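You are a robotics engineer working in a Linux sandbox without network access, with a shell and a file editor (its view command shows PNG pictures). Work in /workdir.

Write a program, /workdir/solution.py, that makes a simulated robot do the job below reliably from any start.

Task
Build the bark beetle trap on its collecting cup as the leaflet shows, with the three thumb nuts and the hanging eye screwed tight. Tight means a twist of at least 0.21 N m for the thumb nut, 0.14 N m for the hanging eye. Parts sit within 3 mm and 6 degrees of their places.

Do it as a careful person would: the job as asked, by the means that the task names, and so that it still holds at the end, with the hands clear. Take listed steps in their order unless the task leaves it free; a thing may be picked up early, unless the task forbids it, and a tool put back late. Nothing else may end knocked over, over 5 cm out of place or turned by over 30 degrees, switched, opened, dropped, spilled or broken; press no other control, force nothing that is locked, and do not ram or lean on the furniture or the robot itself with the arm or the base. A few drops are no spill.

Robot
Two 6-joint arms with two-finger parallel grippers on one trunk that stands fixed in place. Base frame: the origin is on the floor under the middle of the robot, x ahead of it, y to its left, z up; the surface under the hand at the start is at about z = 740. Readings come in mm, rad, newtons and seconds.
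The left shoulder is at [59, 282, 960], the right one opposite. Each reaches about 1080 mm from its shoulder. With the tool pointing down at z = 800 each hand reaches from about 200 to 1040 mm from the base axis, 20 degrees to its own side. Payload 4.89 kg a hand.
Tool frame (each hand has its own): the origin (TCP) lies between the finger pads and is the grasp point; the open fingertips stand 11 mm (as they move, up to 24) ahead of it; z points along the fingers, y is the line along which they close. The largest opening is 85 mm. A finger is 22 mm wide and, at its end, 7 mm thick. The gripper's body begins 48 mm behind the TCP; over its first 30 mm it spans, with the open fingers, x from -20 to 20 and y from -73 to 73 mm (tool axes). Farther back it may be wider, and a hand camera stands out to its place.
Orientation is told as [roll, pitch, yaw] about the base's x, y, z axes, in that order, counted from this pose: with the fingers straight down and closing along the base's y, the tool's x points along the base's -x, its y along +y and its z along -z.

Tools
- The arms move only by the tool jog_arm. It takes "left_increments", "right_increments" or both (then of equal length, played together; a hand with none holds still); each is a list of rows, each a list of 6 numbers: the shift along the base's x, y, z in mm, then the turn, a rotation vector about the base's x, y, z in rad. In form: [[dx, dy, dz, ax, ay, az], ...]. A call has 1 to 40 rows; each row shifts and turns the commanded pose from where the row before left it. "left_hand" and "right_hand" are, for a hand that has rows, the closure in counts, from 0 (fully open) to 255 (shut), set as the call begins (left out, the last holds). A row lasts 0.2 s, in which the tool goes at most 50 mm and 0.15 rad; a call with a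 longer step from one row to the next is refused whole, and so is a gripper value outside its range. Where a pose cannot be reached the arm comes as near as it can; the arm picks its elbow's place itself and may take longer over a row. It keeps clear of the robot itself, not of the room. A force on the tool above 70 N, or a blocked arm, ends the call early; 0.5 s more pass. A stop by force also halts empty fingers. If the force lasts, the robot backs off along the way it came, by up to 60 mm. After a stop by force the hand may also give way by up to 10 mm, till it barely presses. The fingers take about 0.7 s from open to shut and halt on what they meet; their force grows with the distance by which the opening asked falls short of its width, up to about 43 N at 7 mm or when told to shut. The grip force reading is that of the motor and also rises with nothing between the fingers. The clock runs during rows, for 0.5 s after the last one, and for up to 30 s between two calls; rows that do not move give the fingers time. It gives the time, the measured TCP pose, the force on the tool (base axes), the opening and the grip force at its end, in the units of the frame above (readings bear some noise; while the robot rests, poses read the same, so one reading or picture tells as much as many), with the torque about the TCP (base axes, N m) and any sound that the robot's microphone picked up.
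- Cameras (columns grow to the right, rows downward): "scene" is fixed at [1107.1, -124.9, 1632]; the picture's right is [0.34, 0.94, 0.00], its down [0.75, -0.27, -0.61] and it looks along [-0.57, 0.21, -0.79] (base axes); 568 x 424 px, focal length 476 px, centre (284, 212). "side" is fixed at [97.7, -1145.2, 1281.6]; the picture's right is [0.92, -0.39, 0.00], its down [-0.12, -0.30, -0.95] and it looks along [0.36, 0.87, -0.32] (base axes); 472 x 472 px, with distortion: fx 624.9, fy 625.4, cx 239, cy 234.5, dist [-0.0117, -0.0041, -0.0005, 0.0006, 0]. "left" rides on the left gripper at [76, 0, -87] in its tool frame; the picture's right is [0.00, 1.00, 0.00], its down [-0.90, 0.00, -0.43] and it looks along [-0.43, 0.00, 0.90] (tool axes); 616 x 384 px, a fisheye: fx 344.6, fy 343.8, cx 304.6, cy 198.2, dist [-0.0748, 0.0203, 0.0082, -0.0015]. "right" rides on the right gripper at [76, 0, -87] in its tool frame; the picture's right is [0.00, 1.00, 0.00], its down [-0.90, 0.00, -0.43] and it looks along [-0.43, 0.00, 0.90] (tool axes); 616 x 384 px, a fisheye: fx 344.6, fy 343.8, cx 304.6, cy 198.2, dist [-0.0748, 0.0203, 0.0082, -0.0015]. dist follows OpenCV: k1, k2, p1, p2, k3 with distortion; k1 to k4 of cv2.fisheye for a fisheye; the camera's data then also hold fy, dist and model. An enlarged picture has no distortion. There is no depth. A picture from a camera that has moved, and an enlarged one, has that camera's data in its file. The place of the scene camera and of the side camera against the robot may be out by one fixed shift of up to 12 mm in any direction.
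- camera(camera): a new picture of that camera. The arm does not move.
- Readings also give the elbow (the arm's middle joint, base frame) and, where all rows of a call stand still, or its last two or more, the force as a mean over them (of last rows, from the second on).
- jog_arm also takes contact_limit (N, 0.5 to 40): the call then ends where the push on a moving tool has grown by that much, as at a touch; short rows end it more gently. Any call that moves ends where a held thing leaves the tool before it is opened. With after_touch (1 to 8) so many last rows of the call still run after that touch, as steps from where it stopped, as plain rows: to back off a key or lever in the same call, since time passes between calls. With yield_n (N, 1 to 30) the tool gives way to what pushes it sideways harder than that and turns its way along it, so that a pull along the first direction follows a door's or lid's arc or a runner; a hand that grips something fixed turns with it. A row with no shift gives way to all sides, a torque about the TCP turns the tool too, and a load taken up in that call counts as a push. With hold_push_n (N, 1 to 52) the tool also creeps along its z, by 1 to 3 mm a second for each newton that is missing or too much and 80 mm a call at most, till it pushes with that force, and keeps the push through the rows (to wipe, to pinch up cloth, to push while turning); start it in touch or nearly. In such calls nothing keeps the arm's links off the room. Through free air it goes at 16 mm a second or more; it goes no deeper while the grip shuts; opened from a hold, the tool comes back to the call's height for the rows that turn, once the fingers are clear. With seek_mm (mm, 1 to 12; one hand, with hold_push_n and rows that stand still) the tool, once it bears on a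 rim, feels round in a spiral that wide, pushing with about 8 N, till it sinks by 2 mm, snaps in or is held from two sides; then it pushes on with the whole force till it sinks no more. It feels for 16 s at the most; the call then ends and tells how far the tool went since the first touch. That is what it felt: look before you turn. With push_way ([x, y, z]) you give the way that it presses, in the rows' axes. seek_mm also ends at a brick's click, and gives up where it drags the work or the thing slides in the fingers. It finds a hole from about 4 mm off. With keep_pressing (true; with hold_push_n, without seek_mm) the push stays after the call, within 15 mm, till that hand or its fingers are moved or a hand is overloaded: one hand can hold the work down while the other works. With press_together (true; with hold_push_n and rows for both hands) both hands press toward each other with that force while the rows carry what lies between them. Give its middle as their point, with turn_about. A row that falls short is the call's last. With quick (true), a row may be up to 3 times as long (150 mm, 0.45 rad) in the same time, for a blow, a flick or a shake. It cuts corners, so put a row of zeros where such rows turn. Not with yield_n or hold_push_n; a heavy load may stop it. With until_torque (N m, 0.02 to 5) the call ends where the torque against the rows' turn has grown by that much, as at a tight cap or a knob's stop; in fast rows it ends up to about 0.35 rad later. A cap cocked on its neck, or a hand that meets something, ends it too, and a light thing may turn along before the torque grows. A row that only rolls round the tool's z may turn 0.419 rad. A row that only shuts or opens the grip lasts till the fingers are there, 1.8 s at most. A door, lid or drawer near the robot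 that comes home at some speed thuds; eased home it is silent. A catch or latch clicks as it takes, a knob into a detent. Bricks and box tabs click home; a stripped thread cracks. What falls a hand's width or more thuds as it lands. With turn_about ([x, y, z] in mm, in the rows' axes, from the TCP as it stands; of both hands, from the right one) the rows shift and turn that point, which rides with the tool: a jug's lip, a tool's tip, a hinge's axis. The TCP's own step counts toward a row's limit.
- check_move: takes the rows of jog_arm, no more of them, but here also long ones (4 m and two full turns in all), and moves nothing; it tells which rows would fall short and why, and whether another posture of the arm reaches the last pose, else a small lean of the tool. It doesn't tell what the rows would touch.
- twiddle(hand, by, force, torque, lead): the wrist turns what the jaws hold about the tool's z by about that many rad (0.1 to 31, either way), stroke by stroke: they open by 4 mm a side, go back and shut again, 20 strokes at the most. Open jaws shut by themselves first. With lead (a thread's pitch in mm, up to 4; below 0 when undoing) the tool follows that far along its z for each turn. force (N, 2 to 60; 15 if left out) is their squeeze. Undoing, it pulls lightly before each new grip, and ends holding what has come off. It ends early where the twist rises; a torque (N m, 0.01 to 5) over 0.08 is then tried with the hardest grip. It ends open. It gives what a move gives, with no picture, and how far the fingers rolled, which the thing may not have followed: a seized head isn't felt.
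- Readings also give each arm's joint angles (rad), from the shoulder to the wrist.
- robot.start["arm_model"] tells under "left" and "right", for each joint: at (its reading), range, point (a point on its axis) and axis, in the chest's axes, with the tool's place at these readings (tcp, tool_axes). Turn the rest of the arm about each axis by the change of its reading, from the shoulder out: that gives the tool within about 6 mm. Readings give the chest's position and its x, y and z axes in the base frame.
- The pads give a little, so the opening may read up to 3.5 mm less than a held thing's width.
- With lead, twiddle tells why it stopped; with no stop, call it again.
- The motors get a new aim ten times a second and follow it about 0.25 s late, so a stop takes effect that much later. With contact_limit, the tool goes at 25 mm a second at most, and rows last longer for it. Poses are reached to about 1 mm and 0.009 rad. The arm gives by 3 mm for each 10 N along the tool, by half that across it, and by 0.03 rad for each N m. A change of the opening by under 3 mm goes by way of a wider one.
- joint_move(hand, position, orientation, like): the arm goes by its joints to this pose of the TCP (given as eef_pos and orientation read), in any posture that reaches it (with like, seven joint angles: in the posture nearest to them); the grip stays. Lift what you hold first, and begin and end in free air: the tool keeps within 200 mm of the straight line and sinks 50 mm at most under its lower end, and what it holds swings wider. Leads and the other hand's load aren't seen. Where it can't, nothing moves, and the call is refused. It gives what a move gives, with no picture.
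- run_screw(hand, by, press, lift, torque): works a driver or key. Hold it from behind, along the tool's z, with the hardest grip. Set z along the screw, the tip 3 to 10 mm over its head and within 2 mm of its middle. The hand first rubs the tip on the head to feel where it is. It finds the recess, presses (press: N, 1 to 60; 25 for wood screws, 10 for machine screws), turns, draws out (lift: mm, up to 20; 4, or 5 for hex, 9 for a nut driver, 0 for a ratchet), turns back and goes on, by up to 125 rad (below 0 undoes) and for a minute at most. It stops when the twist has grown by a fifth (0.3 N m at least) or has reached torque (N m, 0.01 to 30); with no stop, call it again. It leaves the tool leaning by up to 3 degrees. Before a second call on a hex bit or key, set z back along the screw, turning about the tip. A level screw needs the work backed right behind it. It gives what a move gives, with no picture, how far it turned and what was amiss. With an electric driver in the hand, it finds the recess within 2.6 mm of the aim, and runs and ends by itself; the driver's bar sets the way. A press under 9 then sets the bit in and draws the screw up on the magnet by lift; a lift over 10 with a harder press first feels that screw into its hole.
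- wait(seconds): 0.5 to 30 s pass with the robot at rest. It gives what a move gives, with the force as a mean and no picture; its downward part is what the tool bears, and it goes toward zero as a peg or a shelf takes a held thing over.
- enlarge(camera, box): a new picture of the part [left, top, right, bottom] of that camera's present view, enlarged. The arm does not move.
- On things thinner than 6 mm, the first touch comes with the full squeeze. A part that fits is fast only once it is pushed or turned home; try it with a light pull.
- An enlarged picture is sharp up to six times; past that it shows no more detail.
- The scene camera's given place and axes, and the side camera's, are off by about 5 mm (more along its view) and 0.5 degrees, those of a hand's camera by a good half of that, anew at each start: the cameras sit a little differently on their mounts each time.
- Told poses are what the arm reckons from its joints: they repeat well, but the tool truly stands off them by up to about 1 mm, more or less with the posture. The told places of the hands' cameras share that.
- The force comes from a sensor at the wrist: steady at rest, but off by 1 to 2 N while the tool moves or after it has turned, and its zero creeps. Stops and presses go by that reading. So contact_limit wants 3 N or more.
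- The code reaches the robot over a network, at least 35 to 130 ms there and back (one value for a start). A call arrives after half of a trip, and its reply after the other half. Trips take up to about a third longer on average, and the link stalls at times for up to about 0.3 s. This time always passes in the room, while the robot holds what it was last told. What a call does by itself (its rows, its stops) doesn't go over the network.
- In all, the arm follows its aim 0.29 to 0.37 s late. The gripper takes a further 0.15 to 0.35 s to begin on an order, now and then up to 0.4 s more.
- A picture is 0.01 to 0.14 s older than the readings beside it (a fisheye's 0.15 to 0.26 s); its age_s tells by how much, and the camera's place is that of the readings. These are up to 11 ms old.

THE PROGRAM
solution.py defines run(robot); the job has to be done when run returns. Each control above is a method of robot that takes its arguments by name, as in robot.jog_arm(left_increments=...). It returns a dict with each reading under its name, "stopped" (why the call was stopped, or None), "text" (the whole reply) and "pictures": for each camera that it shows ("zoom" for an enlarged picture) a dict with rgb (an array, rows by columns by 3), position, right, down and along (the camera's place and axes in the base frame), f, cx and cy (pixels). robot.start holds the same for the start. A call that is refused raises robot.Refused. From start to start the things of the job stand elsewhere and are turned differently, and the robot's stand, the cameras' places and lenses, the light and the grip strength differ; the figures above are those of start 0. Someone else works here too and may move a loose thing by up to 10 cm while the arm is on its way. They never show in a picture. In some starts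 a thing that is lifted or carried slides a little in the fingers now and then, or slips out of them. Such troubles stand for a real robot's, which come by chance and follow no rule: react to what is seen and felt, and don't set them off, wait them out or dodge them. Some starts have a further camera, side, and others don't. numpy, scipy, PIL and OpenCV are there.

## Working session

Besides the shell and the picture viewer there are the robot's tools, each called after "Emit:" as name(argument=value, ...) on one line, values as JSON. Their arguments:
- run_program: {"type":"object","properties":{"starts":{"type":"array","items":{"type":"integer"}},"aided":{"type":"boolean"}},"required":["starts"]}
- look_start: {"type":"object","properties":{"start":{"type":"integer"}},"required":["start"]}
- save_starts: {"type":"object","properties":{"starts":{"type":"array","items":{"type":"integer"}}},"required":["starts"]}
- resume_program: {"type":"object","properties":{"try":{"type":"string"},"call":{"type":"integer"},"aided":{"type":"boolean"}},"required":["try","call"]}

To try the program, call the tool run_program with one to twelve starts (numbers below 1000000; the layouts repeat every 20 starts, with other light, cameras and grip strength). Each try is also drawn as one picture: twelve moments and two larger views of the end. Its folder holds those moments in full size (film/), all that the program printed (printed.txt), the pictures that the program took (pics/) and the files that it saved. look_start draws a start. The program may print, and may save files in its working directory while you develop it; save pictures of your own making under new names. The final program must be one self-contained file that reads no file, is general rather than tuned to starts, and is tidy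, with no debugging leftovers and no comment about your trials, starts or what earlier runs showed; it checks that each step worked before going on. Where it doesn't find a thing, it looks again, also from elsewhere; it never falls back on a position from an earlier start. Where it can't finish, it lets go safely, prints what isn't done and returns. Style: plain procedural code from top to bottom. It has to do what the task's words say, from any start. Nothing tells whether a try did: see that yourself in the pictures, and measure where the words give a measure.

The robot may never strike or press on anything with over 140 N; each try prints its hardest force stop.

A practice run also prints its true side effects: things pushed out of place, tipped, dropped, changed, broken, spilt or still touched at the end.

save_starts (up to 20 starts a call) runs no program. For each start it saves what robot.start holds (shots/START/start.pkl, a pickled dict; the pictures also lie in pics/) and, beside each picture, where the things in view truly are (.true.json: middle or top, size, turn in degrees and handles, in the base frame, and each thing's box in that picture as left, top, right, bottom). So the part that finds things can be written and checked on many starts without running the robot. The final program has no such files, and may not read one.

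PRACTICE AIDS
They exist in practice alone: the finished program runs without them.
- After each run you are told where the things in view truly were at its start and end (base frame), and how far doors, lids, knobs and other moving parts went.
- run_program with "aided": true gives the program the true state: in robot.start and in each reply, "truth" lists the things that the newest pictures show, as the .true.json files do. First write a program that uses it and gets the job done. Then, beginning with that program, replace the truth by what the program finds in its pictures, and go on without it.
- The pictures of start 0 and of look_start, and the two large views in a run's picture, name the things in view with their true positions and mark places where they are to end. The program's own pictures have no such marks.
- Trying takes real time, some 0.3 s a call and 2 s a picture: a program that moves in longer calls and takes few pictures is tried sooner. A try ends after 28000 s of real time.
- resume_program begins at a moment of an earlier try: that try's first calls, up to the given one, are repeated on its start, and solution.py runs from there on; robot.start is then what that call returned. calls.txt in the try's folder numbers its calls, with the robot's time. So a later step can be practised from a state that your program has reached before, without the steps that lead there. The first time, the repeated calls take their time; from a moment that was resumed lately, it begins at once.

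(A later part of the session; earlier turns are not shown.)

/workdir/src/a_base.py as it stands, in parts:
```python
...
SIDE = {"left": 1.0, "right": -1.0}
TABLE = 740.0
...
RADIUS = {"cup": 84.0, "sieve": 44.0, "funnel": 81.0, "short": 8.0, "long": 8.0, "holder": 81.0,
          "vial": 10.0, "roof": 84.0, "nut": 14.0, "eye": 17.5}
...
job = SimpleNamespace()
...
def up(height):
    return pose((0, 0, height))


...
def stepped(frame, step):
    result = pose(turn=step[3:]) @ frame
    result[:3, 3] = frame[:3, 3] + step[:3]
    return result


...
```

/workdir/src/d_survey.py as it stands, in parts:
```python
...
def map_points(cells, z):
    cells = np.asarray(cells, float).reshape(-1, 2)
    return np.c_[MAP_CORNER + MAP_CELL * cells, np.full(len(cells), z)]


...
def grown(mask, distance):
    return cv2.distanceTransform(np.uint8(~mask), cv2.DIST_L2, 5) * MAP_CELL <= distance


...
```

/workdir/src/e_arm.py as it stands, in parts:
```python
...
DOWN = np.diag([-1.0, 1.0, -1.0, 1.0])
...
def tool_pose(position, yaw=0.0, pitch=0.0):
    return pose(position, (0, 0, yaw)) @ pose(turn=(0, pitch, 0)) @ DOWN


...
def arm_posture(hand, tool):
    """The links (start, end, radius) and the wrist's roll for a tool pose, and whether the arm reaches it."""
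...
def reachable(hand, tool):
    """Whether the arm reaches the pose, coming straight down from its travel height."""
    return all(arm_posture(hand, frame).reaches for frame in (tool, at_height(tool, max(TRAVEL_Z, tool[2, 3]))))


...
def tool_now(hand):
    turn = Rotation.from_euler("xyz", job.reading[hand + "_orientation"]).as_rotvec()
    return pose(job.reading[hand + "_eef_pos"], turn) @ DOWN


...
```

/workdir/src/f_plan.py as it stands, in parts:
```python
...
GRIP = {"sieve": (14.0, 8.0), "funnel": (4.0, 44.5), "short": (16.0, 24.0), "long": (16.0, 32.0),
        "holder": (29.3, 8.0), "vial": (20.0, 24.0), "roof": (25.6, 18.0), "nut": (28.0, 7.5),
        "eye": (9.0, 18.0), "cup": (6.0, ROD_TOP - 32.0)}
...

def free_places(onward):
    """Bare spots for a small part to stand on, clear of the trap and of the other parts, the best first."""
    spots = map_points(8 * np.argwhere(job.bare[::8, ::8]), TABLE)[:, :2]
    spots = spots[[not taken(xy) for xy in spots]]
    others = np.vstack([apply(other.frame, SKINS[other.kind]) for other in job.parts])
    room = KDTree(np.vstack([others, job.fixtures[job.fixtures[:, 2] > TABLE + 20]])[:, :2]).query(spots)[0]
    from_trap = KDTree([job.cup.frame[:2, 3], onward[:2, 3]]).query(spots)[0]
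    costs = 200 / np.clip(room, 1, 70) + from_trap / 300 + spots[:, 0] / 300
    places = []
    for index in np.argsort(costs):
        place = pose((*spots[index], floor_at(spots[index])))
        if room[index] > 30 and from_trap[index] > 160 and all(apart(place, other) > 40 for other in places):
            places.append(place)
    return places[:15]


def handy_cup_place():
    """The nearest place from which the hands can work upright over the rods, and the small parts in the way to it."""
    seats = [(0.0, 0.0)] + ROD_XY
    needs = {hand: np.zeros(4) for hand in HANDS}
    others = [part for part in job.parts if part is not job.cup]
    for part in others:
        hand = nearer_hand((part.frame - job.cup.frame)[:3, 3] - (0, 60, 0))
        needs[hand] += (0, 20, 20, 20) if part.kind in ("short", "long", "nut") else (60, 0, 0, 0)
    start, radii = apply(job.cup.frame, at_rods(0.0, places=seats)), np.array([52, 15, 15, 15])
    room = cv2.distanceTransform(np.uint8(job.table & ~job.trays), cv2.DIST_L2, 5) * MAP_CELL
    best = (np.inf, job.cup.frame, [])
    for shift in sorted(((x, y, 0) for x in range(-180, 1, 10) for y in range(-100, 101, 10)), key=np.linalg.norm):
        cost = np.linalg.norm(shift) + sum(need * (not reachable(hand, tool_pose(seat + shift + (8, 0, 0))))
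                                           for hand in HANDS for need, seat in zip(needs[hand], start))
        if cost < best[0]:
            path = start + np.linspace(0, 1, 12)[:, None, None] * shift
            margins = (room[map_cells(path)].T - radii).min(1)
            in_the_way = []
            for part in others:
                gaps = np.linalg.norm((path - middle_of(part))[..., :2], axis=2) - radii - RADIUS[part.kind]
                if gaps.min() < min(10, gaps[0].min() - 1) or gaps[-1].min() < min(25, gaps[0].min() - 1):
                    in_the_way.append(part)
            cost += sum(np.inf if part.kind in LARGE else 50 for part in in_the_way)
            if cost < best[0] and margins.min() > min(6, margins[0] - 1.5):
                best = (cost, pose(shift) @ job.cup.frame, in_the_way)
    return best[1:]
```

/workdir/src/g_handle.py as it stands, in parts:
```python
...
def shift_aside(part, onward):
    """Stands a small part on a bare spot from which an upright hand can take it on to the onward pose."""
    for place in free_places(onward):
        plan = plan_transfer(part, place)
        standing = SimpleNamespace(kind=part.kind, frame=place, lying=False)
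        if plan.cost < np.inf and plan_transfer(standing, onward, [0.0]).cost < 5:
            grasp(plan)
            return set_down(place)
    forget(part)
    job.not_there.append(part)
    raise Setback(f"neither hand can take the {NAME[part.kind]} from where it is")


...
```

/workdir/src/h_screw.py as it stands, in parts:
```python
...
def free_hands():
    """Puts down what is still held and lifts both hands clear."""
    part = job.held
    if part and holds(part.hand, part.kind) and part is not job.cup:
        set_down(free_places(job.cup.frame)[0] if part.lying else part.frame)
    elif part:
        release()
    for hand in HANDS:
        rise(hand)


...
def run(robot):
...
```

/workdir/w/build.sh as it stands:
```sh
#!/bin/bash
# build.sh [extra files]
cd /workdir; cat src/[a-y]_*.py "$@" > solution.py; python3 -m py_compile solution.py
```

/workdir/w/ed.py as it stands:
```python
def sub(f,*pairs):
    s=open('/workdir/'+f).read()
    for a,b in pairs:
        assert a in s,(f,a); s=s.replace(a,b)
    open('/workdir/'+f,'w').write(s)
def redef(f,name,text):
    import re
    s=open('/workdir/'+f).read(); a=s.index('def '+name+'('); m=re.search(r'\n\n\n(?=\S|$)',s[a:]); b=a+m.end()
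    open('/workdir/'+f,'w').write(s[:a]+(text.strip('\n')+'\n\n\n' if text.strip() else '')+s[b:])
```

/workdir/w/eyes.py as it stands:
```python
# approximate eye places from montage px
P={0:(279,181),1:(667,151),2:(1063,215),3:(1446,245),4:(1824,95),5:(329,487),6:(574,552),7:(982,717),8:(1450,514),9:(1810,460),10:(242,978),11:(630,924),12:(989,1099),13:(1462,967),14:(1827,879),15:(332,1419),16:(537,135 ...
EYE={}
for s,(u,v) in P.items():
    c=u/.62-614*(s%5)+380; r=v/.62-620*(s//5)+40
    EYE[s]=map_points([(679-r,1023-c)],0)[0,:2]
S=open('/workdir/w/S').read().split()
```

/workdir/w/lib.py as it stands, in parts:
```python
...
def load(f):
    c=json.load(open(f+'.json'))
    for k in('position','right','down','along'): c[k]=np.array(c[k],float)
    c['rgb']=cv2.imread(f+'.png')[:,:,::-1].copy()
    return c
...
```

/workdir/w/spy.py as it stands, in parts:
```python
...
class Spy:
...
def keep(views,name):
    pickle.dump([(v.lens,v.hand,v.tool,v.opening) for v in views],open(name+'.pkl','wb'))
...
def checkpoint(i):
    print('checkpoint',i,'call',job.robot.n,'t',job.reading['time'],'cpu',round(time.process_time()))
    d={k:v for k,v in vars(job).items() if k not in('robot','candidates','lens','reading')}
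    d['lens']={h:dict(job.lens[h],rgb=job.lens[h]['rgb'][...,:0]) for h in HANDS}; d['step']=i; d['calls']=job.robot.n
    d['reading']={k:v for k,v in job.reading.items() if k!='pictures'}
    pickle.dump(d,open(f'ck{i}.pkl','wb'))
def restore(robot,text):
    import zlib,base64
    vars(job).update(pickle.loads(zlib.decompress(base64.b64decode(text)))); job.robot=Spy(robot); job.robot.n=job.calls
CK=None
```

```bash
cd /workdir && python3 - <<'E'
exec(open('w/ed.py').read())
sub('src/f_plan.py',('''def free_places(onward):
    """Bare spots for a small part to stand on, clear of the trap and of the other parts, the best first."""
    spots = map_points(8 * np.argwhere(job.bare[::8, ::8]), TABLE)[:, :2]
''','''def free_places(kind, onward):
    """Bare spots for a part to stand on, clear of the trap and of the other parts, the best first."""
    bulk = max(0.0, RADIUS[kind] - 18)
    spots = map_points(8 * np.argwhere(~grown(~job.bare, bulk)[::8, ::8]), TABLE)[:, :2]
'''),('''[:, :2]).query(spots)[0]
    from_trap = KDTree([job.cup.frame[:2, 3], onward[:2, 3]]).query(spots)[0]''','''[:, :2]).query(spots)[0] - bulk
    from_trap = KDTree([job.cup.frame[:2, 3], onward[:2, 3]]).query(spots)[0] - bulk'''),
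('''        cost = np.linalg.norm(shift) + sum(need * (not reachable(hand, tool_pose(seat + shift + (8, 0, 0))))
                                           for hand in HANDS for need, seat in zip(needs[hand], start))''',
'''        cost = 35 * any(shift) + np.linalg.norm(shift)
        cost += sum(need * (not reachable(hand, tool_pose(seat + shift + (8, 0, 0))))
                    for hand in HANDS for need, seat in zip(needs[hand], start))'''))
sub('src/g_handle.py',('free_places(onward)','free_places(part.kind, onward)'),('Stands a small part on a bare','Stands a part on a bare'))
sub('src/h_screw.py',('free_places(job.cup.frame)','free_places(part.kind, job.cup.frame)'))
E
cat > w/mock.py <<'E'
exec(open('/workdir/w/off.py').read()); exec(open('/workdir/w/eyes.py').read())
class R:
    class Refused(Exception): pass
    def __init__(s):
        s.t={h:tool_pose((470,SIDE[h]*500,1100)) for h in HANDS}; s.o={h:85 for h in HANDS}; s.n=0; s.rows=0; s.m=0; s.p=0
    def rd(s,st=None):
        d={'stopped':st,'time':s.rows*.2}
        for h in HANDS:
            d[h+'_eef_pos']=s.t[h][:3,3].tolist(); d[h+'_orientation']=Rotation.from_matrix((s.t[h]@DOWN)[:3,:3]).as_euler('xyz').tolist()
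            d[h+'_opening']=s.o[h]; d[h+'_joint angles']=[arm_posture(h,s.t[h]).roll]; d[h+'_moment']=[0,0,s.m]; d[h+'_ft_force']=[0,0,0]
        return d
    def jog_arm(s,**k):
        s.n+=1
        for h in HANDS:
            if h+'_increments' in k:
                rows=np.array(k[h+'_increments']); assert 0<len(rows)<=40; s.rows+=len(rows)+2.5
                for r in rows:
                    assert np.linalg.norm(r[:3])<=50 and (np.linalg.norm(r[3:])<=.15 or not r[:3].any() and np.linalg.norm(r[3:])<.419),r
                    s.t[h]=stepped(s.t[h],r)
                    if not (arm_posture(h,s.t[h]).reaches or abs(arm_posture(h,s.t[h]).roll)>2.89): print('unreach',h,s.t[h][:3,3])
                if h+'_hand' in k: s.o[h]=max(85*(1-k[h+'_hand']/255),W[0]-1); s.m=0
                elif len(rows)==1: s.m+=.1
        return s.rd()
W=[0]
def look(hand,points=None,margin=0):
    job.robot.p+=1; return SimpleNamespace(opening=job.reading[hand+'_opening'])
import traceback
def fit(view,form,frame,*a,**k):
    if traceback.extract_stack()[-2].name=='centre_on': return up(-.8)@frame,.8
    return frame,.8
def locate(hand,part,reach): W[0]=GRIP[part.kind][0]; job.robot.p+=1; return None,part.frame
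def take_stock(): pass
def begin(r): job.robot=r; job.reading=r.rd(); job.aim={h:tool_now(h) for h in HANDS}
for s in map(int,sys.argv[1:]):
    J,C,im,dt=pickle.load(open(S[s]+'/found.pkl','rb')); vars(job).update(J); job.held=job.last_seen=None; r=R(); run(r); print(s,'calls',r.n,'pics',r.p,'t',r.rows*.2)
E
bash w/build.sh; python3 w/mock.py 2 5 2>&1 | grep -v Fitted | tail -30 & python3 w/plan.py 14 18 5 9; wait
```

```text
14 14s cu(649,71)>(639,71) si^16 fuL(1.4) sh^76 sh~.15^76 sh^76 fuL^24 shL~.30^32 sh^32 sh^32 fuL ho vi lo~.15 loL~.15 lo roL nu nu nu ey
18 11s cu(659,54)>(649,44) si^16 fuL(1.4) sh^76 sh^76 shL^76 fuL^24 sh^32 sh^32 sh^32 fuL ho vi lo lo lo roL nu nu nu ey[1.2]
Setback: the thumb nut does not run down its thread.
Setback: the thumb nut does not run down its thread.
Setback: the thumb nut does not run down its thread.
Setback: the thumb nut does not run down its thread.
Setback: the thumb nut does not run down its thread.
Setback: the thumb nut does not run down its thread.
Not done: thumb nut, thumb nut, thumb nut, hanging eye.
2 calls 655 pics 208 t 1875.9
Setback: the thumb nut does not run down its thread.
Setback: the thumb nut does not run down its thread.
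Setback: the thumb nut does not run down its thread.
Setback: the thumb nut does not run down its thread.
Setback: the thumb nut does not run down its thread.
Setback: the thumb nut does not run down its thread.
Not done: thumb nut, thumb nut, thumb nut, hanging eye.
5 calls 633 pics 204 t 1836.9
5 15s si^28 fuL(1.4) shL~.15^76 shL^76 sh^76 fuL^24 sh^32 sh^32 sh~1.00 fuL ho vi loL~.30 lo lo roL nu nu~.15[3.1]>(520,80) nuL nuL~.30>(520,-10) nu ey
9 13s cuL(717,66)>(697,26) si^28 fuL(1.4) sh^76 shL~.15^76 sh~.30^76 fuL^24 sh~.30^32 sh^32 sh^32 fuL ho vi loL~.15 loL~.30 lo roL nu nu nu ey~.30[1.4]>(610,170) eyL
```

```bash
cd /workdir && python3 - <<'E'
exec(open('w/ed.py').read())
sub('w/mock.py',("        return s.rd()\n","        return s.rd('tq' if k.get('until_torque')==.08 and s.n%3==0 else None)\n"))
E
python3 w/mock.py 9 2>&1 | grep -v Fitted | tail -30
cat > w/full.py <<'E'
_begin,_install,_stock,_near,_steps,_screw,_persist,_survey,_recognise=begin,install,take_stock,bring_cup_near,leaflet_steps,screw_down,persist,survey_views,recognise
_print=print; T0=time.time()
def print(*a,**k):
    if 'file' in k: return _print(*a,**k)
    with open('trace.txt','a') as f: _print(*a,file=f)
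    if a[0].startswith(('Setback','Not','The')): _print(job.robot.n,*a)
def begin(robot):
    restore(robot,CK) if CK else _begin(Spy(robot))
def take_stock():
    if not CK: _stock()
def bring_cup_near():
    if not CK: checkpoint('cup')
    if not CK or job.step=='cup': _near()
def leaflet_steps():
    return _steps()[len(job.fitted):]
def install(kind,seat):
    print('install',kind,'call',job.robot.n,'real',round(time.time()-T0)); _install(kind,seat)
def persist(action,*a):
    if action is install: checkpoint(len(job.fitted))
    return _persist(action,*a)
def recognise(views,kinds):
    keep(views,f'views{job.robot.n:03d}'); old=list(job.parts); _recognise(views,kinds)
    print('found',*[f'{p.kind}{"~"*p.lying}({p.frame[0,3]:.0f},{p.frame[1,3]:.0f}){p.score:.2f}' for p in job.parts if not any(p is o for o in old)])
E
bash w/build.sh w/spy.py w/full.py
```

```text
Setback: the thumb nut does not run down its thread.
Setback: the thumb nut does not run down its thread.
Setback: the thumb nut does not run down its thread.
Setback: the thumb nut does not run down its thread.
Setback: the thumb nut does not run down its thread.
Setback: the thumb nut does not run down its thread.
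Not done: thumb nut, thumb nut, thumb nut, hanging eye.
9 calls 645 pics 206 t 1862.1000000000001
```

```bash
cd /workdir && sed 's/^def take_stock(): pass/_t=tighten\ndef tighten(p): r=_t(p); print("tighten",r); return r\n_c=centre_on\ndef centre_on(p): _c(p); print(p.frame[:3,3],job.cup.frame[:3,3])\ndef take_stock(): pass/' w/mock.py > w/mock2.py; python3 w/mock2.py 9 | grep -v Fitted | head -20
```

```text
[694.56  95.97 985.2 ] [696.6  26.  740. ]
[694.56  95.97 984.4 ] [696.6  26.  740. ]
[694.56  95.97 983.6 ] [696.6  26.  740. ]
[694.56  95.97 982.8 ] [696.6  26.  740. ]
[694.56  95.97 982.  ] [696.6  26.  740. ]
[694.56  95.97 981.2 ] [696.6  26.  740. ]
[694.56  95.97 980.4 ] [696.6  26.  740. ]
[694.56  95.97 979.6 ] [696.6  26.  740. ]
[694.56  95.97 978.8 ] [696.6  26.  740. ]
[694.56  95.97 978.  ] [696.6  26.  740. ]
[694.56  95.97 977.2 ] [696.6  26.  740. ]
[694.56  95.97 976.4 ] [696.6  26.  740. ]
[694.56  95.97 975.6 ] [696.6  26.  740. ]
[694.56  95.97 974.8 ] [696.6  26.  740. ]
[694.56  95.97 974.  ] [696.6  26.  740. ]
[694.56  95.97 973.2 ] [696.6  26.  740. ]
[694.56  95.97 972.4 ] [696.6  26.  740. ]
[694.56  95.97 971.6 ] [696.6  26.  740. ]
[694.56  95.97 970.8 ] [696.6  26.  740. ]
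[694.56  95.97 970.  ] [696.6  26.  740. ]
```

```bash
cd /workdir && sed -i 's/s.n%3==0/s.n%5==0/' w/mock.py; python3 w/mock.py 9 | grep -v Fitted | head; bash w/build.sh w/spy.py w/full.py; (while true; do free -m | sed -n 2p; uptime; sleep 60; done > w/mem.txt 2>&1 &)
```

```text
The thumb nut is tight at 0.40 N m.
The thumb nut is tight at 0.40 N m.
The thumb nut is tight at 0.40 N m.
The hanging eye is tight at 0.30 N m.
The trap is built.
9 calls 434 pics 133 t 905.8000000000001
```

Emit:
run_program(starts=[40,41,42,44,45,49,56,57])

```text
start 40: the program ran to its end; ended at 1599 s after 850 calls; force stops 0; side effects: none; picture: runs/022_start40/film.png
truly, at the start (base frame, mm): collecting cup middle [593.0, 102.0, 868.0], turned -85.0 degrees; trap funnel middle [469.0, 496.0, 772.0], turned -59.0 degrees; trap funnel middle [434.0, 286.0, 772.0], turned -1.0 degrees; trap funnel middle [642.0, 316.0, 772.0], turned -59.0 degrees; short spacer middle [373.0, -270.0, 760.0], turned -12.0 degrees; short spacer middle [533.0, -343.0, 760.0], turned -145.0 degrees; short spacer middle [700.0, -222.0, 760.0], turned 40.0 degrees; short spacer middle [718.0, 90.0, 760.0], turned -171.0 degrees; short spacer middle [385.0, -212.0, 760.0], turned -143.0 degrees; short spacer middle [697.0, -42.0, 760.0], turned 12.0 degrees; long spacer middle [650.0, -124.0, 769.0], turned 139.0 degrees; long spacer middle [470.0, 138.0, 765.0], turned -16.0 degrees; long spacer middle [651.0, -43.0, 769.0], turned 111.0 degrees; drain sieve middle [457.0, -243.0, 756.0], turned -90.0 degrees; lure holder middle [481.0, -93.0, 755.0], turned -90.0 degrees; lure vial middle [442.0, -347.0, 760.0], turned -11.0 degrees
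truly, at the end (base frame, mm): collecting cup middle [592.0, 87.0, 868.0], turned -89.0 degrees; trap funnel middle [589.0, 88.0, 894.0], turned -89.0 degrees; trap funnel middle [570.0, 98.0, 850.0], turned 31.0 degrees; trap funnel middle [588.0, 88.0, 806.0], turned -89.0 degrees; short spacer middle [540.0, 148.0, 898.0], turned 1.0 degrees; short spacer middle [542.0, 26.0, 898.0], turned -104.0 degrees; short spacer middle [542.0, 26.0, 854.0], turned 31.0 degrees; short spacer middle [541.0, 147.0, 854.0], turned -82.0 degrees; short spacer middle [646.0, 89.0, 898.0], turned -133.0 degrees; short spacer middle [647.0, 89.0, 854.0], turned 35.0 degrees; long spacer middle [542.0, 26.0, 951.0], turned 127.0 degrees; long spacer middle [647.0, 89.0, 951.0], turned -34.0 degrees; long spacer middle [540.0, 147.0, 951.0], turned 149.0 degrees; drain sieve middle [576.0, 88.0, 759.0], turned -99.0 degrees; lure holder middle [594.0, 88.0, 933.0], turned -89.0 degrees; lure vial middle [577.0, 87.0, 946.0], turned 55.0 degrees
506 The thumb nut is tight at 0.29 N m.
638 The thumb nut is tight at 0.30 N m.
767 The thumb nut is tight at 0.34 N m.
785 The hanging eye did not go on; lining it up again.
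847 The hanging eye is tight at 0.20 N m.
849 The trap is built.

start 41: the program ran to its end; ended at 1257 s after 674 calls; force stops 0; side effects: none; picture: runs/022_start41/film.png
truly, at the start (base frame, mm): collecting cup middle [527.0, 1.0, 868.0], turned 85.0 degrees; trap funnel middle [470.0, 403.0, 772.0], turned 54.0 degrees; trap funnel middle [455.0, 192.0, 772.0], turned 151.0 degrees; trap funnel middle [697.0, 212.0, 772.0], turned -60.0 degrees; short spacer middle [806.0, 68.0, 760.0], turned 54.0 degrees; short spacer middle [429.0, -274.0, 760.0], turned 148.0 degrees; short spacer middle [753.0, -261.0, 760.0], turned 17.0 degrees; short spacer middle [704.0, -358.0, 764.0], turned 150.0 degrees; short spacer middle [695.0, -253.0, 764.0], turned -23.0 degrees; short spacer middle [577.0, -450.0, 760.0], turned 158.0 degrees; long spacer middle [669.0, -414.0, 765.0], turned -35.0 degrees; long spacer middle [635.0, -87.0, 765.0], turned 29.0 degrees; long spacer middle [420.0, -22.0, 765.0], turned 77.0 degrees; drain sieve middle [495.0, -358.0, 756.0], turned -136.0 degrees; lure holder middle [530.0, -193.0, 755.0], turned -90.0 degrees; lure vial middle [675.0, -17.0, 760.0], turned -78.0 degrees
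truly, at the end (base frame, mm): collecting cup middle [529.0, 2.0, 868.0], turned 83.0 degrees; trap funnel middle [552.0, 10.0, 894.0], turned -38.0 degrees; trap funnel middle [532.0, 1.0, 806.0], turned 83.0 degrees; trap funnel middle [549.0, -11.0, 850.0], turned -158.0 degrees; short spacer middle [587.0, 56.0, 854.0], turned 21.0 degrees; short spacer middle [572.0, -64.0, 854.0], turned -160.0 degrees; short spacer middle [587.0, 56.0, 898.0], turned 89.0 degrees; short spacer middle [475.0, 10.0, 898.0], turned -135.0 degrees; short spacer middle [476.0, 9.0, 854.0], turned 14.0 degrees; short spacer middle [572.0, -65.0, 898.0], turned 168.0 degrees; long spacer middle [571.0, -65.0, 951.0], turned -30.0 degrees; long spacer middle [475.0, 10.0, 951.0], turned -25.0 degrees; long spacer middle [588.0, 56.0, 951.0], turned 138.0 degrees; drain sieve middle [545.0, 2.0, 759.0], turned -73.0 degrees; lure holder middle [555.0, 14.0, 933.0], turned -37.0 degrees; lure vial middle [545.0, 0.0, 946.0], turned -85.0 degrees
70 Setback: the drain sieve is not seen in its seat.
387 The thumb nut did not go on; lining it up again.
446 The thumb nut is tight at 0.33 N m.
513 The thumb nut is tight at 0.34 N m.
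574 The thumb nut is tight at 0.29 N m.
576 Setback: neither hand can take the hanging eye from where it is.
587 Setback: neither hand can take the hanging eye from where it is.
599 Setback: neither hand can take the hanging eye from where it is.
608 Setback: neither hand can take the hanging eye from where it is.
660 Setback: the fingers met something beside the hanging eye.
671 Setback: the fingers did not shut on the hanging eye.
671 Not done: hanging eye.

start 42: the program ran to its end; ended at 892 s after 448 calls; force stops 1, the hardest at 94 N; side effects: none; picture: runs/022_start42/film.png
truly, at the start (base frame, mm): collecting cup middle [763.0, 54.0, 868.0], turned -89.0 degrees; trap funnel middle [649.0, 501.0, 772.0], turned -85.0 degrees; trap funnel middle [673.0, 283.0, 772.0], turned -61.0 degrees; trap funnel middle [843.0, 270.0, 772.0], turned -61.0 degrees; short spacer middle [875.0, 105.0, 760.0], turned -112.0 degrees; short spacer middle [637.0, 96.0, 760.0], turned 148.0 degrees; short spacer middle [577.0, -245.0, 760.0], turned 24.0 degrees; short spacer middle [875.0, -390.0, 760.0], turned -96.0 degrees; short spacer middle [748.0, -383.0, 760.0], turned 180.0 degrees; short spacer middle [836.0, -386.0, 760.0], turned -3.0 degrees; long spacer middle [887.0, -220.0, 765.0], turned -157.0 degrees; long spacer middle [857.0, -343.0, 769.0], turned 138.0 degrees; long spacer middle [887.0, -34.0, 765.0], turned -100.0 degrees; drain sieve middle [657.0, -293.0, 756.0], turned -90.0 degrees; lure holder middle [699.0, -132.0, 755.0], turned -78.0 degrees; lure vial middle [564.0, -107.0, 760.0], turned 100.0 degrees
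truly, at the end (base frame, mm): collecting cup middle [724.0, 15.0, 868.0], turned -116.0 degrees; trap funnel middle [649.0, 501.0, 772.0], turned -85.0 degrees; trap funnel middle [673.0, 283.0, 772.0], turned -61.0 degrees; trap funnel middle [843.0, 270.0, 772.0], turned -61.0 degrees; short spacer middle [875.0, 105.0, 760.0], turned -112.0 degrees; short spacer middle [819.0, -159.0, 764.0], turned 124.0 degrees; short spacer middle [577.0, -245.0, 760.0], turned 24.0 degrees; short spacer middle [875.0, -390.0, 760.0], turned -96.0 degrees; short spacer middle [748.0, -383.0, 760.0], turned 180.0 degrees; short spacer middle [836.0, -386.0, 760.0], turned -3.0 degrees; long spacer middle [887.0, -220.0, 765.0], turned -157.0 degrees; long spacer middle [857.0, -343.0, 769.0], turned 138.0 degrees; long spacer middle [887.0, -34.0, 765.0], turned -100.0 degrees; drain sieve middle [618.0, 51.0, 752.0], turned -45.0 degrees; lure holder middle [699.0, -132.0, 755.0], turned -78.0 degrees; lure vial middle [564.0, -107.0, 760.0], turned 100.0 degrees
d not go on; lining it up again.
145 Setback: the drain sieve does not go on.
168 The drain sieve did not go on; lining it up again.
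175 The drain sieve did not go on; lining it up again.
182 The drain sieve did not go on; lining it up again.
188 Setback: the right arm did not get where it was sent (stopped in row 11 (right hand): the force on the tool passed its limit at 94 N (the readings are from after the stop); the commanded pose is now the measured one).
211 The drain sieve did not go on; lining it up again.
218 The drain sieve did not go on; lining it up again.
225 The drain sieve did not go on; lining it up again.
232 The drain sieve did not go on; lining it up again.
239 The drain sieve did not go on; lining it up again.
246 The drain sieve did not go on; lining it up again.
253 The drain sieve did not go on; lining it up again.
260 The drain sieve did not go on; lining it up again.
261 Setback: the drain sieve does not go on.
284 The drain sieve did not go on; lining it up again.
291 The drain sieve did not go on; lining it up again.
298 The drain sieve did not go on; lining it up again.
305 The drain sieve did not go on; lining it up again.
312 The drain sieve did not go on; lining it up again.
319 The drain sieve did not go on; lining it up again.
326 The drain sieve did not go on; lining it up again.
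333 The drain sieve did not go on; lining it up again.
334 Setback: the drain sieve does not go on.
357 The drain sieve did not go on; lining it up again.
364 The drain sieve did not go on; lining it up again.
371 The drain sieve did not go on; lining it up again.
378 The drain sieve did not go on; lining it up again.
385 The drain sieve did not go on; lining it up again.
392 The drain sieve did not go on; lining it up again.
399 The drain sieve did not go on; lining it up again.
406 The drain sieve did not go on; lining it up again.
407 Setback: the drain sieve does not go on.
430 The drain sieve did not go on; lining it up again.
437 The drain sieve did not go on; lining it up again.
444 The drain sieve did not go on; lining it up again.
445 Setback: the right arm did not get where it was sent (stopped in row 11 (right hand): the held thing left the tool; the commanded pose is now the measured one).
445 Not done: drain sieve, funnel, short spacer, short spacer, short spacer, funnel, short spacer, short spacer, short spacer, funnel, lure holder, lure vial, long spacer, long spacer, long spacer, roof, thumb nut, thumb nut, thumb nut, hanging eye.

start 44: the program ran to its end; ended at 827 s after 455 calls; force stops 0; side effects: none; picture: runs/022_start44/film.png
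truly, at the start (base frame, mm): collecting cup middle [791.0, 64.0, 868.0], turned -1.0 degrees; trap funnel middle [685.0, 467.0, 772.0], turned -63.0 degrees; trap funnel middle [675.0, 295.0, 772.0], turned -63.0 degrees; trap funnel middle [844.0, 275.0, 772.0], turned -63.0 degrees; short spacer middle [631.0, 27.0, 760.0], turned 123.0 degrees; short spacer middle [947.0, 148.0, 760.0], turned -150.0 degrees; short spacer middle [677.0, 74.0, 760.0], turned 5.0 degrees; short spacer middle [826.0, -225.0, 764.0], turned -180.0 degrees; short spacer middle [792.0, -295.0, 764.0], turned -39.0 degrees; short spacer middle [790.0, -242.0, 764.0], turned -127.0 degrees; long spacer middle [901.0, 25.0, 765.0], turned -90.0 degrees; long spacer middle [905.0, -260.0, 765.0], turned 96.0 degrees; long spacer middle [570.0, -365.0, 765.0], turned 175.0 degrees; drain sieve middle [657.0, -293.0, 756.0], turned -90.0 degrees; lure holder middle [681.0, -143.0, 755.0], turned -90.0 degrees; lure vial middle [736.0, -399.0, 760.0], turned 180.0 degrees
truly, at the end (base frame, mm): collecting cup middle [782.0, 73.0, 868.0], turned 7.0 degrees; trap funnel middle [686.0, 475.0, 773.0], turned -55.0 degrees; trap funnel middle [796.0, 53.0, 850.0], turned -113.0 degrees; trap funnel middle [783.0, 69.0, 806.0], turned 7.0 degrees; short spacer middle [848.0, 30.0, 854.0], turned 118.0 degrees; short spacer middle [728.0, 15.0, 854.0], turned 142.0 degrees; short spacer middle [776.0, 126.0, 854.0], turned 19.0 degrees; short spacer middle [776.0, 127.0, 898.0], turned 162.0 degrees; short spacer middle [849.0, 30.0, 898.0], turned 32.0 degrees; short spacer middle [729.0, 16.0, 898.0], turned -94.0 degrees; long spacer middle [901.0, 25.0, 765.0], turned -90.0 degrees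; long spacer middle [905.0, -260.0, 765.0], turned 96.0 degrees; long spacer middle [570.0, -365.0, 765.0], turned 175.0 degrees; drain sieve middle [785.0, 56.0, 759.0], turned -67.0 degrees; lure holder middle [681.0, -143.0, 755.0], turned -90.0 degrees; lure vial middle [736.0, -399.0, 760.0], turned 180.0 degrees
61 Setback: the left arm did not get where it was sent (stopped in row 12 (left hand): the held thing left the tool; the commanded pose is now the measured one).
98 Setback: the fingers did not shut on the drain sieve.
102 Setback: the drain sieve is not where it was.
321 Setback: the left arm did not get where it was sent (stopped in row 8 (left hand): the held thing left the tool; the commanded pose is now the measured one).
335 Setback: the funnel is not where it was.
348 Setback: the funnel is not where it was.
361 Setback: the funnel is not where it was.
407 Setback: no funnel is to be seen.
453 Setback: no funnel is to be seen.
453 Not done: funnel, lure holder, lure vial, long spacer, long spacer, long spacer, roof, thumb nut, thumb nut, thumb nut, hanging eye.

start 45: the program ran to its end; ended at 941 s after 511 calls; force stops 0; side effects: none; picture: runs/022_start45/film.png
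truly, at the start (base frame, mm): collecting cup middle [681.0, -19.0, 868.0], turned 3.0 degrees; trap funnel middle [634.0, 405.0, 772.0], turned -65.0 degrees; trap funnel middle [620.0, 233.0, 772.0], turned -65.0 degrees; trap funnel middle [788.0, 209.0, 772.0], turned -65.0 degrees; short spacer middle [811.0, 11.0, 760.0], turned -154.0 degrees; short spacer middle [710.0, -301.0, 764.0], turned 119.0 degrees; short spacer middle [535.0, 45.0, 760.0], turned -26.0 degrees; short spacer middle [516.0, -169.0, 760.0], turned -110.0 degrees; short spacer middle [859.0, -376.0, 760.0], turned -37.0 degrees; short spacer middle [518.0, -345.0, 747.0], turned 87.0 degrees; long spacer middle [513.0, -227.0, 765.0], turned -45.0 degrees; long spacer middle [885.0, 49.0, 765.0], turned 58.0 degrees; long spacer middle [692.0, -433.0, 765.0], turned 166.0 degrees; drain sieve middle [607.0, -343.0, 756.0], turned -90.0 degrees; lure holder middle [631.0, -193.0, 755.0], turned -90.0 degrees; lure vial middle [535.0, -73.0, 760.0], turned -87.0 degrees
truly, at the end (base frame, mm): collecting cup middle [677.0, 39.0, 868.0], turned -5.0 degrees; trap funnel middle [686.0, 17.0, 894.0], turned -125.0 degrees; trap funnel middle [686.0, 17.0, 850.0], turned -125.0 degrees; trap funnel middle [686.0, 17.0, 806.0], turned -125.0 degrees; short spacer middle [682.0, 94.0, 854.0], turned -80.0 degrees; short spacer middle [682.0, 94.0, 898.0], turned 126.0 degrees; short spacer middle [613.0, -6.0, 854.0], turned -22.0 degrees; short spacer middle [734.0, -16.0, 854.0], turned -173.0 degrees; short spacer middle [613.0, -6.0, 898.0], turned 10.0 degrees; short spacer middle [733.0, -15.0, 898.0], turned 97.0 degrees; long spacer middle [612.0, -6.0, 950.0], turned -27.0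 degrees; long spacer middle [682.0, 94.0, 951.0], turned 47.0 degrees; long spacer middle [734.0, -15.0, 950.0], turned -157.0 degrees; drain sieve middle [676.0, 25.0, 759.0], turned -116.0 degrees; lure holder middle [691.0, 14.0, 933.0], turned -124.0 degrees; lure vial middle [676.0, 24.0, 946.0], turned -111.0 degrees
485 Setback: the thumb nut does not run down its thread.
486 Setback: the right arm did not get where it was sent (stopped in row 5 (right hand): the held thing left the tool; the commanded pose is now the measured one).
491 Setback: the right arm did not get where it was sent (None).
497 Setback: the right arm did not get where it was sent (None).
503 Setback: the right arm did not get where it was sent (None).
509 Setback: the right arm did not get where it was sent (None).
509 Not done: thumb nut, thumb nut, thumb nut, hanging eye.

start 49: the program ran to its end; ended at 950 s after 536 calls; force stops 0; side effects: none; picture: runs/022_start49/film.png
truly, at the start (base frame, mm): collecting cup middle [729.0, 59.0, 868.0], turned -118.0 degrees; trap funnel middle [693.0, 475.0, 772.0], turned -66.0 degrees; trap funnel middle [674.0, 303.0, 772.0], turned -66.0 degrees; trap funnel middle [841.0, 275.0, 772.0], turned -66.0 degrees; short spacer middle [881.0, 137.0, 760.0], turned -101.0 degrees; short spacer middle [740.0, -337.0, 764.0], turned -166.0 degrees; short spacer middle [727.0, -384.0, 760.0], turned 58.0 degrees; short spacer middle [849.0, 15.0, 760.0], turned 176.0 degrees; short spacer middle [900.0, -161.0, 760.0], turned 143.0 degrees; short spacer middle [768.0, -169.0, 764.0], turned -131.0 degrees; long spacer middle [922.0, 109.0, 765.0], turned 50.0 degrees; long spacer middle [590.0, 29.0, 765.0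], turned 70.0 degrees; long spacer middle [674.0, -387.0, 765.0], turned -40.0 degrees; drain sieve middle [657.0, -293.0, 756.0], turned -90.0 degrees; lure holder middle [680.0, -143.0, 755.0], turned -90.0 degrees; lure vial middle [785.0, -393.0, 760.0], turned -2.0 degrees
truly, at the end (base frame, mm): collecting cup middle [727.0, 61.0, 868.0], turned -118.0 degrees; trap funnel middle [723.0, 62.0, 894.0], turned -118.0 degrees; trap funnel middle [724.0, 62.0, 850.0], turned -118.0 degrees; trap funnel middle [724.0, 62.0, 806.0], turned -118.0 degrees; short spacer middle [654.0, 30.0, 854.0], turned -73.0 degrees; short spacer middle [654.0, 31.0, 898.0], turned -162.0 degrees; short spacer middle [775.0, 35.0, 898.0], turned 107.0 degrees; short spacer middle [711.0, 138.0, 854.0], turned -163.0 degrees; short spacer middle [711.0, 138.0, 898.0], turned 152.0 degrees; short spacer middle [775.0, 36.0, 854.0], turned -130.0 degrees; long spacer middle [653.0, 31.0, 950.0], turned 62.0 degrees; long spacer middle [710.0, 138.0, 950.0], turned -3.0 degrees; long spacer middle [774.0, 36.0, 950.0], turned 6.0 degrees; drain sieve middle [713.0, 68.0, 759.0], turned -117.0 degrees; lure holder middle [728.0, 60.0, 932.0], turned -118.0 degrees; lure vial middle [713.0, 67.0, 945.0], turned 27.0 degrees
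424 Setback: the thumb nut does not run down its thread.
446 Setback: the thumb nut does not run down its thread.
468 Setback: the thumb nut does not run down its thread.
490 Setback: the thumb nut does not run down its thread.
512 Setback: the thumb nut does not run down its thread.
534 Setback: the thumb nut does not run down its thread.
534 Not done: thumb nut, thumb nut, thumb nut, hanging eye.

start 56: the program ran to its end; ended at 405 s after 270 calls; force stops 0; side effects: none; picture: runs/022_start56/film.png
truly, at the start (base frame, mm): collecting cup middle [573.0, 24.0, 868.0], turned -170.0 degrees; trap funnel middle [447.0, 450.0, 772.0], turned -64.0 degrees; trap funnel middle [435.0, 278.0, 772.0], turned -64.0 degrees; trap funnel middle [604.0, 256.0, 772.0], turned -64.0 degrees; short spacer middle [650.0, -293.0, 760.0], turned -178.0 degrees; short spacer middle [550.0, -231.0, 764.0], turned 45.0 degrees; short spacer middle [345.0, 19.0, 760.0], turned 94.0 degrees; short spacer middle [575.0, -116.0, 764.0], turned -29.0 degrees; short spacer middle [325.0, -271.0, 760.0], turned -16.0 degrees; short spacer middle [556.0, -308.0, 764.0], turned -81.0 degrees; long spacer middle [525.0, -270.0, 769.0], turned -4.0 degrees; long spacer middle [374.0, -437.0, 747.0], turned -145.0 degrees; long spacer middle [647.0, -175.0, 765.0], turned -132.0 degrees; drain sieve middle [407.0, -343.0, 756.0], turned -90.0 degrees; lure holder middle [431.0, -193.0, 755.0], turned -90.0 degrees; lure vial middle [427.0, -437.0, 760.0], turned -27.0 degrees
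truly, at the end (base frame, mm): collecting cup middle [573.0, 24.0, 868.0], turned -170.0 degrees; trap funnel middle [447.0, 450.0, 772.0], turned -64.0 degrees; trap funnel middle [435.0, 278.0, 772.0], turned -64.0 degrees; trap funnel middle [604.0, 256.0, 772.0], turned -64.0 degrees; short spacer middle [650.0, -293.0, 760.0], turned -178.0 degrees; short spacer middle [550.0, -231.0, 764.0], turned 45.0 degrees; short spacer middle [345.0, 19.0, 760.0], turned 94.0 degrees; short spacer middle [575.0, -116.0, 764.0], turned -29.0 degrees; short spacer middle [325.0, -271.0, 760.0], turned -16.0 degrees; short spacer middle [556.0, -308.0, 764.0], turned -81.0 degrees; long spacer middle [525.0, -270.0, 769.0], turned -4.0 degrees; long spacer middle [374.0, -437.0, 747.0], turned -145.0 degrees; long spacer middle [647.0, -175.0, 765.0], turned -132.0 degrees; drain sieve middle [571.0, 40.0, 759.0], turned -41.0 degrees; lure holder middle [431.0, -193.0, 755.0], turned -90.0 degrees; lure vial middle [427.0, -437.0, 760.0], turned -27.0 degrees
71 Setback: the drain sieve is not seen in its seat.
84 Setback: the drain sieve is not where it was.
130 Setback: no drain sieve is to be seen.
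176 Setback: no drain sieve is to be seen.
222 Setback: no drain sieve is to be seen.
268 Setback: no drain sieve is to be seen.
268 Not done: drain sieve, funnel, short spacer, short spacer, short spacer, funnel, short spacer, short spacer, short spacer, funnel, lure holder, lure vial, long spacer, long spacer, long spacer, roof, thumb nut, thumb nut, thumb nut, hanging eye.

start 57: the program ran to its end; ended at 1628 s after 872 calls; force stops 0; side effects: none; picture: runs/022_start57/film.png
truly, at the start (base frame, mm): collecting cup middle [533.0, 57.0, 868.0], turned 1.0 degrees; trap funnel middle [492.0, 525.0, 772.0], turned 91.0 degrees; trap funnel middle [490.0, 328.0, 772.0], turned -175.0 degrees; trap funnel middle [698.0, 281.0, 772.0], turned -63.0 degrees; short spacer middle [664.0, 125.0, 760.0], turned -84.0 degrees; short spacer middle [539.0, -408.0, 760.0], turned -79.0 degrees; short spacer middle [729.0, 110.0, 760.0], turned 137.0 degrees; short spacer middle [626.0, -97.0, 764.0], turned 148.0 degrees; short spacer middle [704.0, -314.0, 764.0], turned 48.0 degrees; short spacer middle [488.0, -388.0, 747.0], turned -4.0 degrees; long spacer middle [595.0, -322.0, 769.0], turned 63.0 degrees; long spacer middle [407.0, -66.0, 765.0], turned -107.0 degrees; long spacer middle [429.0, 14.0, 765.0], turned -133.0 degrees; drain sieve middle [507.0, -293.0, 756.0], turned -90.0 degrees; lure holder middle [531.0, -143.0, 755.0], turned -90.0 degrees; lure vial middle [587.0, -389.0, 760.0], turned 125.0 degrees
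truly, at the end (base frame, mm): collecting cup middle [537.0, 53.0, 868.0], turned -5.0 degrees; trap funnel middle [537.0, 49.0, 894.0], turned -5.0 degrees; trap funnel middle [525.0, 32.0, 850.0], turned 115.0 degrees; trap funnel middle [546.0, 30.0, 806.0], turned -125.0 degrees; short spacer middle [542.0, 107.0, 854.0], turned -65.0 degrees; short spacer middle [473.0, 8.0, 898.0], turned -32.0 degrees; short spacer middle [594.0, -2.0, 854.0], turned 128.0 degrees; short spacer middle [473.0, 7.0, 854.0], turned 141.0 degrees; short spacer middle [542.0, 107.0, 898.0], turned 78.0 degrees; short spacer middle [593.0, -2.0, 898.0], turned 78.0 degrees; long spacer middle [593.0, -2.0, 951.0], turned 91.0 degrees; long spacer middle [473.0, 8.0, 951.0], turned -113.0 degrees; long spacer middle [541.0, 107.0, 951.0], turned -142.0 degrees; drain sieve middle [536.0, 38.0, 759.0], turned -5.0 degrees; lure holder middle [550.0, 28.0, 933.0], turned -125.0 degrees; lure vial middle [536.0, 39.0, 946.0], turned 174.0 degrees
70 Setback: the drain sieve is not seen in its seat.
227 The short spacer did not go on; lining it up again.
313 The long spacer did not go on; lining it up again.
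401 The thumb nut did not go on; lining it up again.
409 The thumb nut did not go on; lining it up again.
501 The thumb nut is tight at 0.30 N m.
601 The thumb nut is tight at 0.29 N m.
615 Setback: the right arm did not get where it was sent (stopped in row 5 (right hand): the arm was blocked (forearm on something outside); the commanded pose is now the measured one).
635 Setback: the right arm did not get where it was sent (stopped in row 5 (right hand): the arm was blocked (forearm on something outside); the commanded pose is now the measured one).
655 Setback: the right arm did not get where it was sent (stopped in row 5 (right hand): the arm was blocked (forearm on something outside); the commanded pose is now the measured one).
675 Setback: the right arm did not get where it was sent (stopped in row 5 (right hand): the arm was blocked (forearm on something outside); the commanded pose is now the measured one).
695 Setback: the right arm did not get where it was sent (stopped in row 5 (right hand): the arm was blocked (forearm on something outside); the commanded pose is now the measured one).
760 Setback: the thumb nut does not run down its thread.
782 Setback: the thumb nut does not run down its thread.
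804 Setback: the thumb nut does not run down its thread.
826 Setback: the thumb nut does not run down its thread.
848 Setback: the thumb nut does not run down its thread.
870 Setback: the thumb nut does not run down its thread.
870 Not done: thumb nut, hanging eye.
```

```bash
cd /workdir; pkill -f "sleep 60"; awk 'NR%16==1||NR%16==2' w/mem.txt | head -24; for s in 40 41 42 44 45 49 56 57; do echo $s $(grep install runs/022_start$s/trace.txt | awk '{printf "%s:%s/%s ", substr($2,1,2),$4,$6}'); done
```

```text
Mem:            3984         370        3347          13         492        3614
 05:24:35 up  3:42,  0 users,  load average: 0.95, 1.30, 1.38
Mem:            3984        1622        1848          13         745        2362
 05:32:35 up  3:50,  0 users,  load average: 3.71, 2.58, 1.77
Mem:            3984        1743        1640          13         836        2240
 05:40:36 up  3:58,  0 users,  load average: 0.95, 1.10, 1.31
Mem:            3984        1639        1846          13         737        2345
 05:48:36 up  4:06,  0 users,  load average: 0.50, 0.65, 1.00
Mem:            3984        1355        2507          13         360        2629
 05:56:36 up  4:14,  0 users,  load average: 0.02, 0.30, 0.71
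Mem:            3984        1342        2669          13         192        2642
 06:04:36 up  4:22,  0 users,  load average: 0.01, 0.07, 0.42
Mem:            3984        1343        2671          13         188        2641
 06:12:36 up  4:30,  0 users,  load average: 0.00, 0.02, 0.24
Mem:            3984        1161        2830          13         227        2823
 06:20:36 up  4:38,  0 users,  load average: 0.03, 0.02, 0.14
Mem:            3984         988        3023          13         193        2996
 06:28:36 up  4:46,  0 users,  load average: 0.00, 0.02, 0.09
Mem:            3984         797        3158          13         263        3187
 06:36:36 up  4:54,  0 users,  load average: 0.07, 0.07, 0.09
Mem:            3984         788        3213          13         213        3196
 06:44:36 up  5:02,  0 users,  load average: 0.02, 0.04, 0.06
Mem:            3984         547        3434          13         236        3436
 06:52:37 up  5:10,  0 users,  load average: 0.03, 0.02, 0.03
40 si:51/287 fu:70/381 sh:91/473 sh:111/552 sh:130/621 fu:149/680 sh:170/755 sh:190/823 sh:209/880 fu:228/948 ho:249/1020 vi:269/1086 lo:288/1140 lo:308/1237 lo:328/1303 ro:347/1364 nu:368/1441 nu:508/3219 nu:640/4089 ey:769/4960
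41 si:51/240 si:70/323 fu:73/333 sh:94/424 sh:113/481 sh:133/539 fu:152/591 sh:173/657 sh:193/715 sh:212/774 fu:231/835 ho:252/920 vi:272/987 lo:292/1040 lo:311/1105 lo:330/1166 ro:349/1259 nu:370/1332 nu:448/2674 nu:515/3235 ey:576/3726 ey:576/3726 ey:587/3761 ey:599/3794 ey:608/3818 ey:661/3939
42 si:79/352 si:153/610 si:196/738 si:269/959 si:342/1166 si:415/1385
44 si:90/419 si:99/451 si:103/467 fu:148/613 sh:168/682 sh:196/759 sh:215/816 fu:234/874 sh:254/943 sh:274/1009 sh:293/1071 fu:312/1145 fu:323/1174 fu:336/1209 fu:349/1242 fu:362/1279 fu:407/1383
45 si:51/279 fu:70/369 sh:91/455 sh:110/530 sh:129/588 fu:149/649 sh:170/721 sh:190/783 sh:209/863 fu:228/927 ho:249/1028 vi:269/1090 lo:288/1136 lo:308/1235 lo:328/1319 ro:348/1391 nu:370/1491
49 si:63/297 fu:83/367 sh:104/449 sh:124/507 sh:144/567 fu:164/622 sh:185/686 sh:205/749 sh:224/816 fu:243/869 ho:264/970 vi:284/1031 lo:303/1082 lo:323/1141 lo:342/1218 ro:362/1306 nu:383/1395
56 si:52/219 si:71/301 si:85/344 si:130/474 si:176/591 si:222/705
57 si:51/274 si:70/364 fu:74/380 sh:94/466 sh:113/538 sh:133/600 fu:153/668 sh:173/734 sh:193/800 sh:212/857 fu:238/945 ho:259/1036 vi:279/1101 lo:298/1174 lo:324/1302 lo:343/1362 ro:362/1444 nu:384/1541 nu:503/3169 nu:603/3960 nu:623/4043 nu:643/4127 nu:663/4208 nu:683/4288 nu:703/4372
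```

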